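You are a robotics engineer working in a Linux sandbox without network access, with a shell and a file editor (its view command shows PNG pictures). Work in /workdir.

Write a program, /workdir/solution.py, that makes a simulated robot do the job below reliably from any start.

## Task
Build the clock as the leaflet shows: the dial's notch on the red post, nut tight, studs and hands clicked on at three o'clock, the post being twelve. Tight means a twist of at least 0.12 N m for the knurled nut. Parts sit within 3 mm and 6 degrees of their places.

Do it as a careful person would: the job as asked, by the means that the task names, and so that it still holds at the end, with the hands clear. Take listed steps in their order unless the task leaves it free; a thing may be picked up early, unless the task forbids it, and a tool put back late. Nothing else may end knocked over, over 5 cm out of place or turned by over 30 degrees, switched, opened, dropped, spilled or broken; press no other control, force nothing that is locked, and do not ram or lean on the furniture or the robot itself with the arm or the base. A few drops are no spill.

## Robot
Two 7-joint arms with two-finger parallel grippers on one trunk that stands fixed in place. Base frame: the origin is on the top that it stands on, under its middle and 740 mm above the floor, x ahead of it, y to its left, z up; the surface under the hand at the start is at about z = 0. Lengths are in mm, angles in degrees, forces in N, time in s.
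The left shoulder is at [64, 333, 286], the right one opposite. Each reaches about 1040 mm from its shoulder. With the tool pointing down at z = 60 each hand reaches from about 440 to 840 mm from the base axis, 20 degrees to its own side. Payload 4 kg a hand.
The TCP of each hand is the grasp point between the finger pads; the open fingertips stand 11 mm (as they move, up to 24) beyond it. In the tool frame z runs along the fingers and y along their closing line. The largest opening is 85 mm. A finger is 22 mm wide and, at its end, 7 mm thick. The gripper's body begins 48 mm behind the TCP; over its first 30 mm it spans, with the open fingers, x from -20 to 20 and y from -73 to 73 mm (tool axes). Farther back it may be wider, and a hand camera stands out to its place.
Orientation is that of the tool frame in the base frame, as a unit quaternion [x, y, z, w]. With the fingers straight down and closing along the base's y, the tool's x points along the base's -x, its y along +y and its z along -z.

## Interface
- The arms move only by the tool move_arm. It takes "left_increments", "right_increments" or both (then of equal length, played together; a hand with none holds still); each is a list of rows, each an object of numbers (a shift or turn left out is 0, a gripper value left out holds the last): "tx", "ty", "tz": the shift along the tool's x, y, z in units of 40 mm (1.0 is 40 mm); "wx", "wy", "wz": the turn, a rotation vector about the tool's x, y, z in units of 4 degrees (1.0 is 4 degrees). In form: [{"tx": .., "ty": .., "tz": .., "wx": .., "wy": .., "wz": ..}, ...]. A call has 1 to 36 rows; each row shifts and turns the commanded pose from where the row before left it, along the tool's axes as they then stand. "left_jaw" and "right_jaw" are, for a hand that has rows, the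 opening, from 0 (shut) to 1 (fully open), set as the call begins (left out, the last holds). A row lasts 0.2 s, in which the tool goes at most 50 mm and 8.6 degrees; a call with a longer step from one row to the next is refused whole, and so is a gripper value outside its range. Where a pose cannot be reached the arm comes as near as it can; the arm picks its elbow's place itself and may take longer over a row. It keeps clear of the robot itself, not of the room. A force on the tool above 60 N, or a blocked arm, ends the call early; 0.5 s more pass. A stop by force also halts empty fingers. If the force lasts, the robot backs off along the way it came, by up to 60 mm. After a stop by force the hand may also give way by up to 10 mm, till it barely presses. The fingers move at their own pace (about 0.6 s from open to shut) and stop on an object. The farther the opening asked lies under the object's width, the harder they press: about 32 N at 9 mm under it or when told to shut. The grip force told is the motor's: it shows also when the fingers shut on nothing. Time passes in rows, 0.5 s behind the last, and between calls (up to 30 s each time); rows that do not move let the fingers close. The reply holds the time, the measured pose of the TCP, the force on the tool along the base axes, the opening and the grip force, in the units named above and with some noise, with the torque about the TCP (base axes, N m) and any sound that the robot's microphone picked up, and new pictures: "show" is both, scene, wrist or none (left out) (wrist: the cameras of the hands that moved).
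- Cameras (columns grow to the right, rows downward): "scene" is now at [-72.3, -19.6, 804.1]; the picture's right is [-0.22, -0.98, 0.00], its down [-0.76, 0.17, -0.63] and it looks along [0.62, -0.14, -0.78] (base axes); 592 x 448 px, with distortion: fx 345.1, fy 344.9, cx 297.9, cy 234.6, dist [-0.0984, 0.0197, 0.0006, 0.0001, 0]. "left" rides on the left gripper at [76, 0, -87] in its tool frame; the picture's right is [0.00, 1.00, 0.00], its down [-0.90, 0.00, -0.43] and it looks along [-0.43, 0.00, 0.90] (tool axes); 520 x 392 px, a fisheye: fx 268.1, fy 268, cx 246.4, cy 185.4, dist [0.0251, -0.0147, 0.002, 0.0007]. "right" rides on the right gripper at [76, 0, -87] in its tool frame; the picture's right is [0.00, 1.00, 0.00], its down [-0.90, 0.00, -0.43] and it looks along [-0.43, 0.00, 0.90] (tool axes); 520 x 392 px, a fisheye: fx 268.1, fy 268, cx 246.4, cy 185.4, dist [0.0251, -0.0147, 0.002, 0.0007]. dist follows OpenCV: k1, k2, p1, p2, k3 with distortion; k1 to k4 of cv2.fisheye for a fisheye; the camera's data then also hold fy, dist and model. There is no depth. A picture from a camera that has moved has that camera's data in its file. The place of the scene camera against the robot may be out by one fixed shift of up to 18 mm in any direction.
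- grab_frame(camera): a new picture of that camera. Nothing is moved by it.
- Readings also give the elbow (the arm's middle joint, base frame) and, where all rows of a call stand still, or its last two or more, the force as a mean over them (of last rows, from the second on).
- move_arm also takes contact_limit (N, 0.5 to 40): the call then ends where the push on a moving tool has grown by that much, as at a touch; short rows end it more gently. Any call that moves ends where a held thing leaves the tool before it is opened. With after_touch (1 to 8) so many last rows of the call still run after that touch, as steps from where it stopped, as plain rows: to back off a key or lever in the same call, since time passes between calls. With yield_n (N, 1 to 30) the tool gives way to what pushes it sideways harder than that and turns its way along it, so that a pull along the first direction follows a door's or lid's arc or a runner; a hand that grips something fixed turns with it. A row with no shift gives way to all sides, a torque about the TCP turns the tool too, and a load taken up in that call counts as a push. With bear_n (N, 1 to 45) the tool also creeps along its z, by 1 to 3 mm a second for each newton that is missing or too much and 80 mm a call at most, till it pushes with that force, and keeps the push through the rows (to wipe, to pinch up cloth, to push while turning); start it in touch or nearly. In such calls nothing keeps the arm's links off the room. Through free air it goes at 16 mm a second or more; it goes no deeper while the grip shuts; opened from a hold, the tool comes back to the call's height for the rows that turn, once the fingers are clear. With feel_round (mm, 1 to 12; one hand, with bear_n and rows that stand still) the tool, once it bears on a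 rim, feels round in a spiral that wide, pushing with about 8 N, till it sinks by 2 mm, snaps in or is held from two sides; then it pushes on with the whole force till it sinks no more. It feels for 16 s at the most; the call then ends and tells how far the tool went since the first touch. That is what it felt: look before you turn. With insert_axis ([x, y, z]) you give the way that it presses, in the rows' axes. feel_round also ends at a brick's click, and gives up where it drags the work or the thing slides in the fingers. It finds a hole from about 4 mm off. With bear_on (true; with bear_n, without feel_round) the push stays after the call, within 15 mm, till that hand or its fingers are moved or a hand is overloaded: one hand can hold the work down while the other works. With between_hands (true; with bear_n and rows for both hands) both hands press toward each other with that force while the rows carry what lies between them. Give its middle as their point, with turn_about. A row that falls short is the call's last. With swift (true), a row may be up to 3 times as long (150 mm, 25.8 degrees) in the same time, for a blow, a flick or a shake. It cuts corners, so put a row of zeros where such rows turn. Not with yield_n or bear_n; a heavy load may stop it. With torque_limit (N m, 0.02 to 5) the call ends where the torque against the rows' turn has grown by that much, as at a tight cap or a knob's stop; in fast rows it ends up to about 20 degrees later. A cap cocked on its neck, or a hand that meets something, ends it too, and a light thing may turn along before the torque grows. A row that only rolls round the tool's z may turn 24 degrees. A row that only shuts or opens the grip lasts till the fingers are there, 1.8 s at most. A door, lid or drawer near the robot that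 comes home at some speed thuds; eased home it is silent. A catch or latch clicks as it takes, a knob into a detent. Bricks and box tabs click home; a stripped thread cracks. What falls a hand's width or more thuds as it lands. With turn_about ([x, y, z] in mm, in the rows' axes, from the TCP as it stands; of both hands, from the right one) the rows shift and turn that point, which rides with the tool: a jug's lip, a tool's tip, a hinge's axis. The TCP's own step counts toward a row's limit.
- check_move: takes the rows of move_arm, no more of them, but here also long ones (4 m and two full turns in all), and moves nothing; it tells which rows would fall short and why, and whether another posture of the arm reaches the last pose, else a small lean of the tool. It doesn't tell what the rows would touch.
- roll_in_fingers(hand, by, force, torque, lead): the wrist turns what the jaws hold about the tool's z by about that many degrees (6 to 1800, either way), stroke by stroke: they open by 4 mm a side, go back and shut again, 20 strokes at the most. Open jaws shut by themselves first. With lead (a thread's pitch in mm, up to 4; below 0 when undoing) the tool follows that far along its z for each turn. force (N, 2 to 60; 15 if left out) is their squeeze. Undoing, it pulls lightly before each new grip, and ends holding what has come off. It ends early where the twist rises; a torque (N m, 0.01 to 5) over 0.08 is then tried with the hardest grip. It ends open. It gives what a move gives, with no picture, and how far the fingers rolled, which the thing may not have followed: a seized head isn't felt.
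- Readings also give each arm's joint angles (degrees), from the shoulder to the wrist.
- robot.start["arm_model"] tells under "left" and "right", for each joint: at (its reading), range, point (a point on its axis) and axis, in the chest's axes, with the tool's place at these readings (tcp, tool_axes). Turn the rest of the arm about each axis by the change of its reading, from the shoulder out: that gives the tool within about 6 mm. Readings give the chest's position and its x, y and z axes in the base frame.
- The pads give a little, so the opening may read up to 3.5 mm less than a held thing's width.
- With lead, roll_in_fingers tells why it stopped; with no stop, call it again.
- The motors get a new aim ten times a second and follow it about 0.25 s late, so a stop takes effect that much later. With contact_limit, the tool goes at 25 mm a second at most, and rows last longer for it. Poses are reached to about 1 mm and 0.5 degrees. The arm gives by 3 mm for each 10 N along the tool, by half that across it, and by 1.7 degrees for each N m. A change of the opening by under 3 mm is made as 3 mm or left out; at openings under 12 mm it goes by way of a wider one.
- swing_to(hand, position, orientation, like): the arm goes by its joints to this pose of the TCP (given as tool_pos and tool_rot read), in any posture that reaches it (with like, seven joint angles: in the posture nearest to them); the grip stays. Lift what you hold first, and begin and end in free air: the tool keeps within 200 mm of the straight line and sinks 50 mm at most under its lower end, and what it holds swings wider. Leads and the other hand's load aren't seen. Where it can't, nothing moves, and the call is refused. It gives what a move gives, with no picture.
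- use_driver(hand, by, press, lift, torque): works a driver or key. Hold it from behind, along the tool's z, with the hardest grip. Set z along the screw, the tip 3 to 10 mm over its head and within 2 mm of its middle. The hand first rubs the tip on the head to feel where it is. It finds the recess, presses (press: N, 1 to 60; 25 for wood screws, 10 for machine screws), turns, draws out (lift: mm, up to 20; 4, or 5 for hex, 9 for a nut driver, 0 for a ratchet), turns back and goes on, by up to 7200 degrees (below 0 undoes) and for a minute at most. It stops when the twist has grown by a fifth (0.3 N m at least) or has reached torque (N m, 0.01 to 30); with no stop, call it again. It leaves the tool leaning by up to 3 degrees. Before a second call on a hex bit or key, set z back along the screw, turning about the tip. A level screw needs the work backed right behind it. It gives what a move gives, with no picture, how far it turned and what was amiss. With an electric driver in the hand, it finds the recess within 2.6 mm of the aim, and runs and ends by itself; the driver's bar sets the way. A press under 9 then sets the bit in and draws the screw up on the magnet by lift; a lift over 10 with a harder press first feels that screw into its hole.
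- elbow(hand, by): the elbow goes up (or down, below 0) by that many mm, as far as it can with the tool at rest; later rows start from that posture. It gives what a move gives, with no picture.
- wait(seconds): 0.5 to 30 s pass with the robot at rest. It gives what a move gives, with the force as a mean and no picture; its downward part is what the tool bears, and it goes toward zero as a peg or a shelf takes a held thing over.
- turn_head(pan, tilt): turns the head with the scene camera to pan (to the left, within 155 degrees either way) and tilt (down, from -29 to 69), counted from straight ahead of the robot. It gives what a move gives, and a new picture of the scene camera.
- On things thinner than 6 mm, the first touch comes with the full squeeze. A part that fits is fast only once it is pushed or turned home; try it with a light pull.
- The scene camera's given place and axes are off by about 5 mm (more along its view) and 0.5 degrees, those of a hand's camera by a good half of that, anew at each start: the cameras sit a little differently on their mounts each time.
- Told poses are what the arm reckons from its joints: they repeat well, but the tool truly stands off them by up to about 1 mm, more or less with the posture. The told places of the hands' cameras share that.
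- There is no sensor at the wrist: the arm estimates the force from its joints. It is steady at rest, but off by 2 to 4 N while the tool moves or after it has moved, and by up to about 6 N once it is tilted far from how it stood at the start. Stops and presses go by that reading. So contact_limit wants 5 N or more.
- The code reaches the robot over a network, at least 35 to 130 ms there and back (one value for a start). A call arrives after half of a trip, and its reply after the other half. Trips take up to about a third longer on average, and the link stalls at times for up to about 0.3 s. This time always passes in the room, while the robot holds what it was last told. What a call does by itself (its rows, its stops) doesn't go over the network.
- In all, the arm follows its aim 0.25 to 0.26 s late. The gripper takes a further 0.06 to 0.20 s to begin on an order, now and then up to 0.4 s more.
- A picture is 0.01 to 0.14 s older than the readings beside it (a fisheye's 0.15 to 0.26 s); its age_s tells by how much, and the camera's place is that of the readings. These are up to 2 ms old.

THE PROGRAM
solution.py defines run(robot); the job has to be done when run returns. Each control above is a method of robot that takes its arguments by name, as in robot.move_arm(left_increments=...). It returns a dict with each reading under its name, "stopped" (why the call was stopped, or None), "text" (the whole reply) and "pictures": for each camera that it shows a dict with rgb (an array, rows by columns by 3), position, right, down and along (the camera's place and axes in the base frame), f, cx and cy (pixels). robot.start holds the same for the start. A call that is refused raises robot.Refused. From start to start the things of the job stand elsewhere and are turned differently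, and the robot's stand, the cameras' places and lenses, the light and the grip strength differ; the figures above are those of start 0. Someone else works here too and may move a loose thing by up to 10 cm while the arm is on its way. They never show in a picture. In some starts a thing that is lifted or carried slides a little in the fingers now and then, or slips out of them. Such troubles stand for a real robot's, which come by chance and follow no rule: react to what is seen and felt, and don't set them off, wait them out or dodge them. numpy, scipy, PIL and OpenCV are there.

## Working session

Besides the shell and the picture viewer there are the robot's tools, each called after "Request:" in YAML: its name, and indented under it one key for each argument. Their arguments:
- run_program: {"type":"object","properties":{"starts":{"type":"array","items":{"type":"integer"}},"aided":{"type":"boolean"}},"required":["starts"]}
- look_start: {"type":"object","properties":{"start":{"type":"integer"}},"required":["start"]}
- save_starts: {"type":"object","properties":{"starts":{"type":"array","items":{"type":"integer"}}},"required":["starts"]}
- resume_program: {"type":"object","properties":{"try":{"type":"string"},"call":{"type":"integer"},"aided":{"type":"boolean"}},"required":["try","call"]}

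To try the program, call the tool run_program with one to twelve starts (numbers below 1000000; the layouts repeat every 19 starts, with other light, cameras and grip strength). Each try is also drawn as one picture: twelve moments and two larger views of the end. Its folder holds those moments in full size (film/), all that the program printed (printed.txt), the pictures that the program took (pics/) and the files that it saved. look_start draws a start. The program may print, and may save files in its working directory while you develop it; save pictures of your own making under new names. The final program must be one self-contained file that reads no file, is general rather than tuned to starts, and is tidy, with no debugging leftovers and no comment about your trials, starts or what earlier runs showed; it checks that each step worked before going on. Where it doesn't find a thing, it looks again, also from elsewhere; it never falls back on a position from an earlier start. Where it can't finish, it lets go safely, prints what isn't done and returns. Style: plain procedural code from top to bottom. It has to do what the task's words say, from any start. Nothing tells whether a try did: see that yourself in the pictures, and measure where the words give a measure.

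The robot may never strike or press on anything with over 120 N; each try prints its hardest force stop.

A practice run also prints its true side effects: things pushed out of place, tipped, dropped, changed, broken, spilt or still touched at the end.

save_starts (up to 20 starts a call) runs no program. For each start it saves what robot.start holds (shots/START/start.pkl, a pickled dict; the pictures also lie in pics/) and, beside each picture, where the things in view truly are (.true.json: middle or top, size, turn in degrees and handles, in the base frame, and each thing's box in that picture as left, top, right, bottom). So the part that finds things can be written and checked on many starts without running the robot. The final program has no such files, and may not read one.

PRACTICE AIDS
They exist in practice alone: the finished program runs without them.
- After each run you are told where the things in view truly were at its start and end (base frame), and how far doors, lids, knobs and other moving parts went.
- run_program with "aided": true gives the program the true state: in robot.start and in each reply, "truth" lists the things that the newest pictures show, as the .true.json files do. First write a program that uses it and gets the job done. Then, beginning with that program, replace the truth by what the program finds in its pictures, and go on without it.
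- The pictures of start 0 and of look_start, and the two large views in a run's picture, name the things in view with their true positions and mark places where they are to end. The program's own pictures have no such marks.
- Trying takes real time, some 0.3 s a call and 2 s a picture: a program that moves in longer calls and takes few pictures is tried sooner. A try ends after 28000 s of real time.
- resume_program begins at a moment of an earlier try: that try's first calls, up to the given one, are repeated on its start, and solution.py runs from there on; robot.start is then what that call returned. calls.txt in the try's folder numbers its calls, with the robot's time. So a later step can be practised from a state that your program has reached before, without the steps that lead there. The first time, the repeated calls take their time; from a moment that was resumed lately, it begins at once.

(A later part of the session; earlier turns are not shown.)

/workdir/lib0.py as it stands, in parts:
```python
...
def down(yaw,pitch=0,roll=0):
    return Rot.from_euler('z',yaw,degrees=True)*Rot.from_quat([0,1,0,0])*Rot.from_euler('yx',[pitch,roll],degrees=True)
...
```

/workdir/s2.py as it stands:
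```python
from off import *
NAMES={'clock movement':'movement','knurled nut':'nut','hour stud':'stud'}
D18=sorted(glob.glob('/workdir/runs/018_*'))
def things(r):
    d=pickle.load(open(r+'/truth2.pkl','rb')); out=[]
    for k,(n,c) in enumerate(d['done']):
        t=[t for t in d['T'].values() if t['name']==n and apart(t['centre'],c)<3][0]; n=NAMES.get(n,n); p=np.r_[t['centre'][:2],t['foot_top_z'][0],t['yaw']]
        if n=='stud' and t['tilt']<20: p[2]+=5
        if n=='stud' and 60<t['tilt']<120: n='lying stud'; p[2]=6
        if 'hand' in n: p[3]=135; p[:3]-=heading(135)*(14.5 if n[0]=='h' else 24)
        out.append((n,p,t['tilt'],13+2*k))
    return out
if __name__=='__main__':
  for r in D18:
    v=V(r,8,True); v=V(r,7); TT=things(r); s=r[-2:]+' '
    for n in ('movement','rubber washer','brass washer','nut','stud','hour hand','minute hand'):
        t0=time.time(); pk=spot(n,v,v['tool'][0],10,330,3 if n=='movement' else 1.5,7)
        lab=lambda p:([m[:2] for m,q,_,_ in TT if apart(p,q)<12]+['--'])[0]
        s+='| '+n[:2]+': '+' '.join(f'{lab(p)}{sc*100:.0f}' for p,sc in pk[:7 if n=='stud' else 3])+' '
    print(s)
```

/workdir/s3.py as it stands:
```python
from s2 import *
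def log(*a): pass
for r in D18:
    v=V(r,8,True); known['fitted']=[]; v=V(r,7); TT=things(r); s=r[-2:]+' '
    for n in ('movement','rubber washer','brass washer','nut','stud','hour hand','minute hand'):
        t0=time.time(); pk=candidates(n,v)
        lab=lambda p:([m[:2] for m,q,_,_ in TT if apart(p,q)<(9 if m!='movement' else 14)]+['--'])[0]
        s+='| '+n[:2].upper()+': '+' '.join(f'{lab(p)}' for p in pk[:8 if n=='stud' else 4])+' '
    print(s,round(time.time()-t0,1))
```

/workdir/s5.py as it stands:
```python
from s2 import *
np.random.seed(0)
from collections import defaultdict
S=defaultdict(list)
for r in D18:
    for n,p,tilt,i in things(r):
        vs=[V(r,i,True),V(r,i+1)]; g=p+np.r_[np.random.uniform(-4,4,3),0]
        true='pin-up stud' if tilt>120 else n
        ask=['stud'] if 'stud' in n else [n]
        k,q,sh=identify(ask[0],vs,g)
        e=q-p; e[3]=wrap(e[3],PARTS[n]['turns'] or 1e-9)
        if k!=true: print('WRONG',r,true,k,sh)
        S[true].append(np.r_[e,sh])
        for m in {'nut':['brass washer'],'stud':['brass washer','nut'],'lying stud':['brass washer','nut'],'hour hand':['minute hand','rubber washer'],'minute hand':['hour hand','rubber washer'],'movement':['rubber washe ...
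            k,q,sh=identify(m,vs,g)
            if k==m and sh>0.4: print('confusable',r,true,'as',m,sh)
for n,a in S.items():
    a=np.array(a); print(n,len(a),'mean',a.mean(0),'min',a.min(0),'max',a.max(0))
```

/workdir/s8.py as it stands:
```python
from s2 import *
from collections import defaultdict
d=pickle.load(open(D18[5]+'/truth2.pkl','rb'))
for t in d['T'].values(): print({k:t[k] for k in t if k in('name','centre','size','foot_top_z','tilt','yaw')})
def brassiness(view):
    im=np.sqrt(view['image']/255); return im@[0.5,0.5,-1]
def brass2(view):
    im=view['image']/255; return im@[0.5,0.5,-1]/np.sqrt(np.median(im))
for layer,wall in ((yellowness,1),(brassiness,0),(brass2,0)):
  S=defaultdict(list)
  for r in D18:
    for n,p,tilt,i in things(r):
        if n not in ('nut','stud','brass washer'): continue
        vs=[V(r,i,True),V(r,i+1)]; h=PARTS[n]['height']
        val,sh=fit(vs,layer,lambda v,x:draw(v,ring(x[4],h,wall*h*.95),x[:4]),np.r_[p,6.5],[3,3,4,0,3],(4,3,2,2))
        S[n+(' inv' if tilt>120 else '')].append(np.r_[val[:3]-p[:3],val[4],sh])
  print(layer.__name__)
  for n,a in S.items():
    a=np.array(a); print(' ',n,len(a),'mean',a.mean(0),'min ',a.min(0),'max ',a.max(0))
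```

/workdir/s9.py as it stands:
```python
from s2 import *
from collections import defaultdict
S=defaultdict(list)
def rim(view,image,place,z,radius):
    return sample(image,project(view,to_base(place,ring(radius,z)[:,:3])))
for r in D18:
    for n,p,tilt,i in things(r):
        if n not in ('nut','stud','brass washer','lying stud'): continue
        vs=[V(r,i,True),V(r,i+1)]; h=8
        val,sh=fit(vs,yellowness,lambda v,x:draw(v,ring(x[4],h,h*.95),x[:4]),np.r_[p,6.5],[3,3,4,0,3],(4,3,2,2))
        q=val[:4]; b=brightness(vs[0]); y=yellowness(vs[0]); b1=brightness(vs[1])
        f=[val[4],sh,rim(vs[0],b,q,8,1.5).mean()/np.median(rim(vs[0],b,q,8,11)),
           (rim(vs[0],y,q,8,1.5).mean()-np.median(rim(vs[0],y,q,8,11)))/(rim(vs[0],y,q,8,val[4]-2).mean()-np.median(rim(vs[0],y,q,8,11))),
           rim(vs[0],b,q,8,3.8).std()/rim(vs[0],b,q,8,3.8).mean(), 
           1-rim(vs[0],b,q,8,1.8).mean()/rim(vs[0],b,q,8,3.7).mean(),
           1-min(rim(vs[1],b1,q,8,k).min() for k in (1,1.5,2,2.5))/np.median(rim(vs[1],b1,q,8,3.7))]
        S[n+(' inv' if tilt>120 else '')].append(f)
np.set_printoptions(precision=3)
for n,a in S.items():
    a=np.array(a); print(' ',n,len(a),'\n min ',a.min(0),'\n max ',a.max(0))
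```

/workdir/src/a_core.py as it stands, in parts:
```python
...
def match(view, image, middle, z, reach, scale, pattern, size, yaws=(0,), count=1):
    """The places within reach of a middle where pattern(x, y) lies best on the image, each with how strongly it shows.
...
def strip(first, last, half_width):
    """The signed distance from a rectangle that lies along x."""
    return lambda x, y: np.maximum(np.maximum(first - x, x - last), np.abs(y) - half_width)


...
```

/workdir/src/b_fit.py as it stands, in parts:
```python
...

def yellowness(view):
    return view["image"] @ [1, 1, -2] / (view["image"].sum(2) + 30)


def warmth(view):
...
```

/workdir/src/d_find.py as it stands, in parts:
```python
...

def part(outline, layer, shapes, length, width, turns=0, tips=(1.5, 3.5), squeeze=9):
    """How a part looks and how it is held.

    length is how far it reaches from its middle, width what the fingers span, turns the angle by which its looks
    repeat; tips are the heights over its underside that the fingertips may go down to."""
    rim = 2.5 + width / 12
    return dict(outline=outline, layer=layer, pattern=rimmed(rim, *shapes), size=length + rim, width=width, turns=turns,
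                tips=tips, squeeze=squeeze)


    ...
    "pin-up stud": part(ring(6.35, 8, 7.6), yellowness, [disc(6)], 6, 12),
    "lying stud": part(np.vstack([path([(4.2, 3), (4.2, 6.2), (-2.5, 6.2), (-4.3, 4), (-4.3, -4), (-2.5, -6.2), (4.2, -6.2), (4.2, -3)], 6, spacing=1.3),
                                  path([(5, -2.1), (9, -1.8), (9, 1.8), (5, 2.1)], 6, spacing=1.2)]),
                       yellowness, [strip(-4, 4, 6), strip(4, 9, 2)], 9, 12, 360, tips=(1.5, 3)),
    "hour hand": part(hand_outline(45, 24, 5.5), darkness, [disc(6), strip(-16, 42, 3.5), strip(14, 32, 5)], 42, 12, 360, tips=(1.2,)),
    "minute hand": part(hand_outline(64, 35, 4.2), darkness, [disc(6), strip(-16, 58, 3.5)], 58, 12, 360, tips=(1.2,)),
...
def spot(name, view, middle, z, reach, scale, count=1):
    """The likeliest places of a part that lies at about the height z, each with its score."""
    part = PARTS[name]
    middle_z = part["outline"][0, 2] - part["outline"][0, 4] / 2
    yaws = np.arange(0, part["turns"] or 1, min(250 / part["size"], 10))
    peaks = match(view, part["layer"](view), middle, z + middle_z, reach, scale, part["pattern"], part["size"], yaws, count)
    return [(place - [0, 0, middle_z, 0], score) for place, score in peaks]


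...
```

View /workdir/v/m.png

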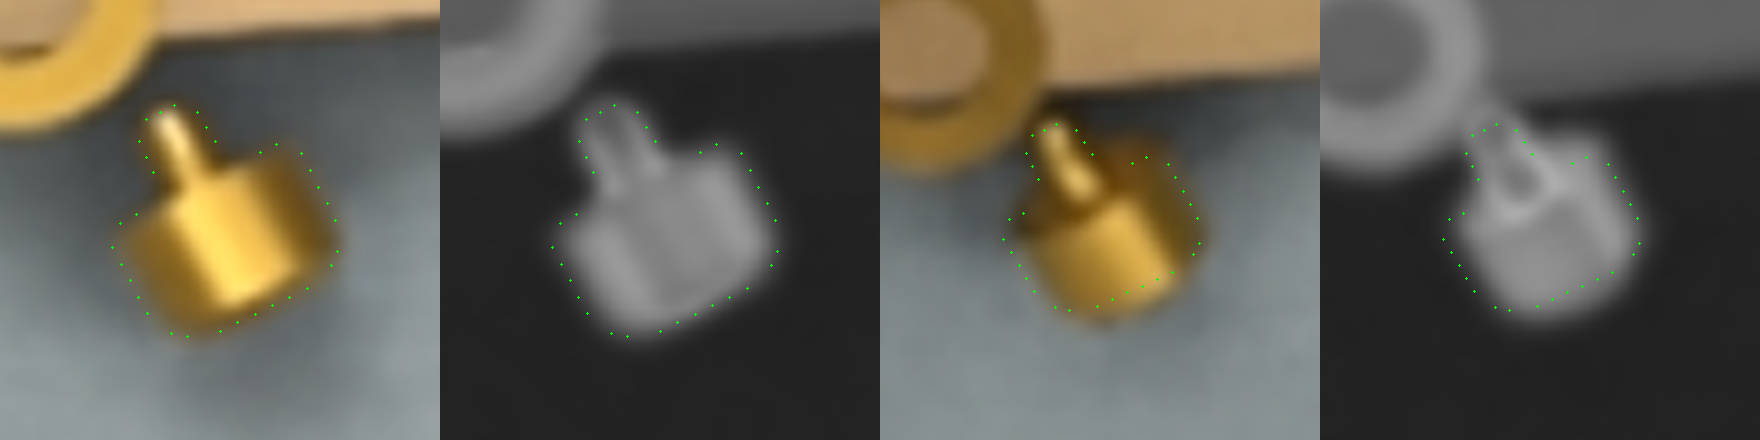

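```bash
cd /workdir && python - <<'E'
s=open('src/b_fit.py').read()
s=s.replace('''def yellowness(view):
    return view["image"] @ [1, 1, -2] / (view["image"].sum(2) + 30)
''','''def yellowness(view):
    """About 0.5 on brass, 0.1 on wood and 0 on the board."""
    return 2 * np.clip(view["image"] @ [1, 1, -2] / (view["image"].sum(2) + 15), 0, 0.55) ** 2
''')
open('src/b_fit.py','w').write(s)
s=open('src/d_find.py').read()
a=s.index('    "lying stud": part('); b=s.index('    "hour hand": part(')
s=s[:a]+'''    "lying stud": part(lying_stud_outline(), yellowness, [strip(-4, 4, 6), strip(4, 9, 2)], 9, 12, 360, tips=(1.5, 3)),
'''+s[b:]
s=s.replace('''def part(outline''','''def lying_stud_outline():
    """The outline of a stud on its side, its pin along x."""
    def face(x, radius, offsets):
        return [[x, y, 6 + np.sqrt(radius ** 2 - y ** 2), 180 * (x < 0), 2 * np.sqrt(radius ** 2 - y ** 2)] for y in offsets]

    sides = [[x, side * half, 6, side * 90, 0] for side in (1, -1) for half, xs in ((6, range(-2, 4)), (1.9, (6, 7, 8))) for x in xs]
    return np.array(sides + face(-4, 5, range(-3, 4)) + face(4, 6, (-4.5, -3.5, 3.5, 4.5)) + face(8.8, 2, (-0.5, 0.5)), float)


def part(outline''')
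s=s.replace('''middle_z = part["outline"][0, 2] - part["outline"][0, 4] / 2''','''middle_z = np.mean(part["outline"][:, 2] - part["outline"][:, 4] / 2)''')
open('src/d_find.py','w').write(s)
s=open('s8.py').read()
s=s.replace("((yellowness,1),(brassiness,0),(brass2,0))","((yellowness,1),)").replace("for t in d['T'].values(): print","for t in []: print")
open('s8.py','w').write(s)
E
python s8.py; python s9.py; python s5.py; python s3.py
```

```text
  brass washer 10 
 min  [ 7.521  0.571  1.125  0.214  0.023 -0.049 -0.016] 
 max  [ 7.779  0.786  1.223  0.318  0.053 -0.006  0.198]
  nut 10 
 min  [7.233 0.679 0.574 0.    0.028 0.138 0.271] 
 max  [7.649 0.857 0.676 0.009 0.111 0.308 0.507]
  stud 34 
 min  [ 5.346  0.643  1.015  1.083  0.003  0.001 -0.021] 
 max  [5.746 1.    1.265 1.29  0.017 0.038 0.038]
  stud inv 5 
 min  [5.224 0.714 0.923 1.015 0.004 0.093 0.126] 
 max  [5.509 0.893 1.019 1.213 0.02  0.162 0.333]
  lying stud 1 
 min  [ 4.944  0.768  1.217  0.94   0.107 -0.223  0.063] 
 max  [ 4.944  0.768  1.217  0.94   0.107 -0.223  0.063]
movement 10 mean [ 0.05 -0.28 -0.26 -0.1   0.91] min [-1.19 -0.77 -1.05 -0.51  0.75] max [1.62 0.42 1.06 0.15 1.  ]
rubber washer 10 mean [-0.24 -0.   -1.32  0.    0.92] min [-1.06 -0.59 -2.19  0.    0.71] max [ 0.45  0.57 -0.32  0.    1.  ]
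brass washer 10 mean [-0.55 -0.59 -3.26  0.    0.56] min [-1.69 -1.38 -3.87  0.    0.52] max [ 0.21  0.14 -2.48  0.    0.62]
nut 10 mean [-0.44 -0.1  -3.42 -0.    0.74] min [-1.25 -0.6  -4.94 -0.    0.66] max [ 1.01  0.26 -1.65  0.    0.79]
stud 34 mean [-0.18 -0.12 -1.83 -0.    0.77] min [-1.18 -1.08 -3.69 -0.    0.66] max [0.9  1.01 0.78 0.   1.  ]
pin-up stud 5 mean [-0.73 -0.51 -4.4  -0.    0.37] min [-1.6  -1.   -5.39 -0.    0.32] max [ 0.27  0.07 -3.37 -0.    0.43]
hour hand 10 mean [-0.26  0.25 -0.69  0.02  0.88] min [-0.92 -0.64 -2.15 -0.62  0.83] max [0.73 1.45 0.64 0.77 0.93]
minute hand 10 mean [-0.23  0.31 -1.09 -0.03  0.9 ] min [-1.08 -0.7  -2.24 -0.61  0.85] max [0.83 1.04 0.05 0.82 0.93]
lying stud 1 mean [  0.06  -2.33  -2.65 -84.4    0.61] min [  0.06  -2.33  -2.65 -84.4    0.61] max [  0.06  -2.33  -2.65 -84.4    0.61]
20 | MO: mo | RU: ru | BR: br nu st | NU: br nu st mo | ST: st st st mo nu st -- br | HO: ho mi -- -- | MI: mi -- -- --  1.4
23 | MO: mo | RU: ru | BR: nu br st mo | NU: nu br st st | ST: st st st st mo nu nu -- | HO: ho mi -- -- | MI: mi -- -- --  1.4
24 | MO: mo | RU: ru | BR: br nu mo st | NU: br nu mo st | ST: st st mo st st nu -- -- | HO: ho mi -- -- | MI: mi -- -- --  1.5
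26 | MO: mo | RU: ru -- mi -- | BR: br nu st st | NU: br nu st st | ST: st st st st nu nu -- br | HO: ho mi -- -- | MI: mi -- -- --  1.4
30 | MO: mo | RU: ru | BR: nu br st st | NU: br nu st st | ST: st st st st nu -- nu -- | HO: ho -- mi -- | MI: mi -- -- --  1.4
31 | MO: mo | RU: ru ho -- mi | BR: br nu mo st | NU: br nu st mo | ST: st st st ly nu mo nu -- | HO: ho mi -- -- | MI: mi -- -- --  1.5
32 | MO: mo | RU: ru | BR: br nu st st | NU: br nu st st | ST: st nu st st st mo -- -- | HO: ho mi -- -- | MI: mi -- -- --  1.5
33 | MO: mo | RU: ru -- | BR: br nu -- st | NU: br nu mo st | ST: st st mo nu st st -- nu | HO: ho -- mi -- | MI: mi -- -- --  1.4
36 | MO: mo | RU: ru -- mi | BR: br nu st st | NU: br nu st st | ST: st st st st nu mo -- br | HO: ho mi -- -- | MI: mi -- -- --  1.4
37 | MO: mo | RU: ru -- | BR: nu br st mo | NU: nu br st st | ST: st st st st mo nu -- -- | HO: ho -- mi -- | MI: mi -- -- --  1.5Traceback (most recent call last):
  File "/workdir/s8.py", line 14, in <module>
    vs=[V(r,i,True),V(r,i+1)]; h=PARTS[n]['height']
                                 ~~~~~~~~^^^^^^^^^^
KeyError: 'height'
```

```bash
cd /workdir && python - <<'E'
s=open('src/b_fit.py').read()
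s=s.replace('''    """About 0.5 on brass, 0.1 on wood and 0 on the board."""
    return 2 * np.clip(view["image"] @ [1, 1, -2] / (view["image"].sum(2) + 15), 0, 0.55) ** 2
''','''    return view["image"] @ [1, 1, -2] / (view["image"].sum(2) + 30)


def brassiness(view):
    """Yellowness with the wood toned down."""
    return 2 * np.clip(yellowness(view), 0, 0.5) ** 2
''')
open('src/b_fit.py','w').write(s)
s=open('src/d_find.py').read()
s=s.replace('''    peaks = match(view, part["layer"](view), middle,''','''    image = brassiness(view) if part["layer"] is yellowness else part["layer"](view)
    peaks = match(view, image, middle,''')
open('src/d_find.py','w').write(s)
E
python s5.py; python s3.py
```

```text
movement 10 mean [ 0.05 -0.28 -0.26 -0.1   0.91] min [-1.19 -0.77 -1.05 -0.51  0.75] max [1.62 0.42 1.06 0.15 1.  ]
rubber washer 10 mean [-0.24 -0.   -1.32  0.    0.92] min [-1.06 -0.59 -2.19  0.    0.71] max [ 0.45  0.57 -0.32  0.    1.  ]
brass washer 10 mean [-0.21 -0.27 -1.04  0.    0.77] min [-1.07 -1.02 -1.84  0.    0.66] max [ 0.65  0.54 -0.19  0.    0.91]
nut 10 mean [-0.37 -0.1   0.44 -0.    0.79] min [-1.2  -0.58 -1.17 -0.    0.68] max [0.98 0.31 1.43 0.   0.86]
stud 34 mean [-0.17 -0.1  -0.33 -0.    0.88] min [-1.18 -1.06 -1.52 -0.    0.7 ] max [0.96 0.97 1.04 0.   1.  ]
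pin-up stud 5 mean [-0.21 -0.19 -1.29 -0.    0.74] min [-0.83 -0.49 -2.76 -0.    0.68] max [ 0.73  0.17 -0.03 -0.    0.77]
hour hand 10 mean [-0.26  0.25 -0.69  0.02  0.88] min [-0.92 -0.64 -2.15 -0.62  0.83] max [0.73 1.45 0.64 0.77 0.93]
minute hand 10 mean [-0.23  0.31 -1.09 -0.03  0.9 ] min [-1.08 -0.7  -2.24 -0.61  0.85] max [0.83 1.04 0.05 0.82 0.93]
lying stud 1 mean [ -0.75  -2.1   -1.53 -91.34   0.6 ] min [ -0.75  -2.1   -1.53 -91.34   0.6 ] max [ -0.75  -2.1   -1.53 -91.34   0.6 ]
20 | MO: mo | RU: ru | BR: nu br st | NU: nu br st mo | ST: st st st mo st nu -- -- | HO: ho mi -- -- | MI: mi -- -- --  1.3
23 | MO: mo | RU: ru | BR: nu br st st | NU: nu br st st | ST: st st st st mo nu -- -- | HO: ho mi -- -- | MI: mi -- -- --  1.3
24 | MO: mo | RU: ru | BR: nu br mo st | NU: nu br mo st | ST: st st st st mo nu -- -- | HO: ho mi -- -- | MI: mi -- -- --  1.3
26 | MO: mo | RU: ru -- mi -- | BR: br nu st st | NU: nu br st st | ST: st st st st nu nu -- br | HO: ho mi -- -- | MI: mi -- -- --  1.3
30 | MO: mo | RU: ru | BR: nu br st st | NU: nu br st st | ST: st st st st nu -- br | HO: ho -- mi -- | MI: mi -- -- --  1.4
31 | MO: mo | RU: ru ho -- mi | BR: nu br st mo | NU: nu br st st | ST: st st st ly mo nu nu -- | HO: ho mi -- -- | MI: mi -- -- --  1.4
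32 | MO: mo | RU: ru | BR: nu br st st | NU: nu br st st | ST: st st st st mo nu -- -- | HO: ho mi -- -- | MI: mi -- -- --  1.4
33 | MO: mo | RU: ru -- | BR: nu br -- st | NU: nu br mo st | ST: st st st st mo nu br -- | HO: ho -- mi -- | MI: mi -- -- --  1.4
36 | MO: mo | RU: ru -- mi | BR: nu br st st | NU: nu br st st | ST: st st st st mo nu -- br | HO: ho mi -- -- | MI: mi -- -- --  1.4
37 | MO: mo | RU: ru -- | BR: nu br st mo | NU: nu st br st | ST: st st st st mo nu -- -- | HO: ho -- mi -- | MI: mi -- -- --  1.5
```

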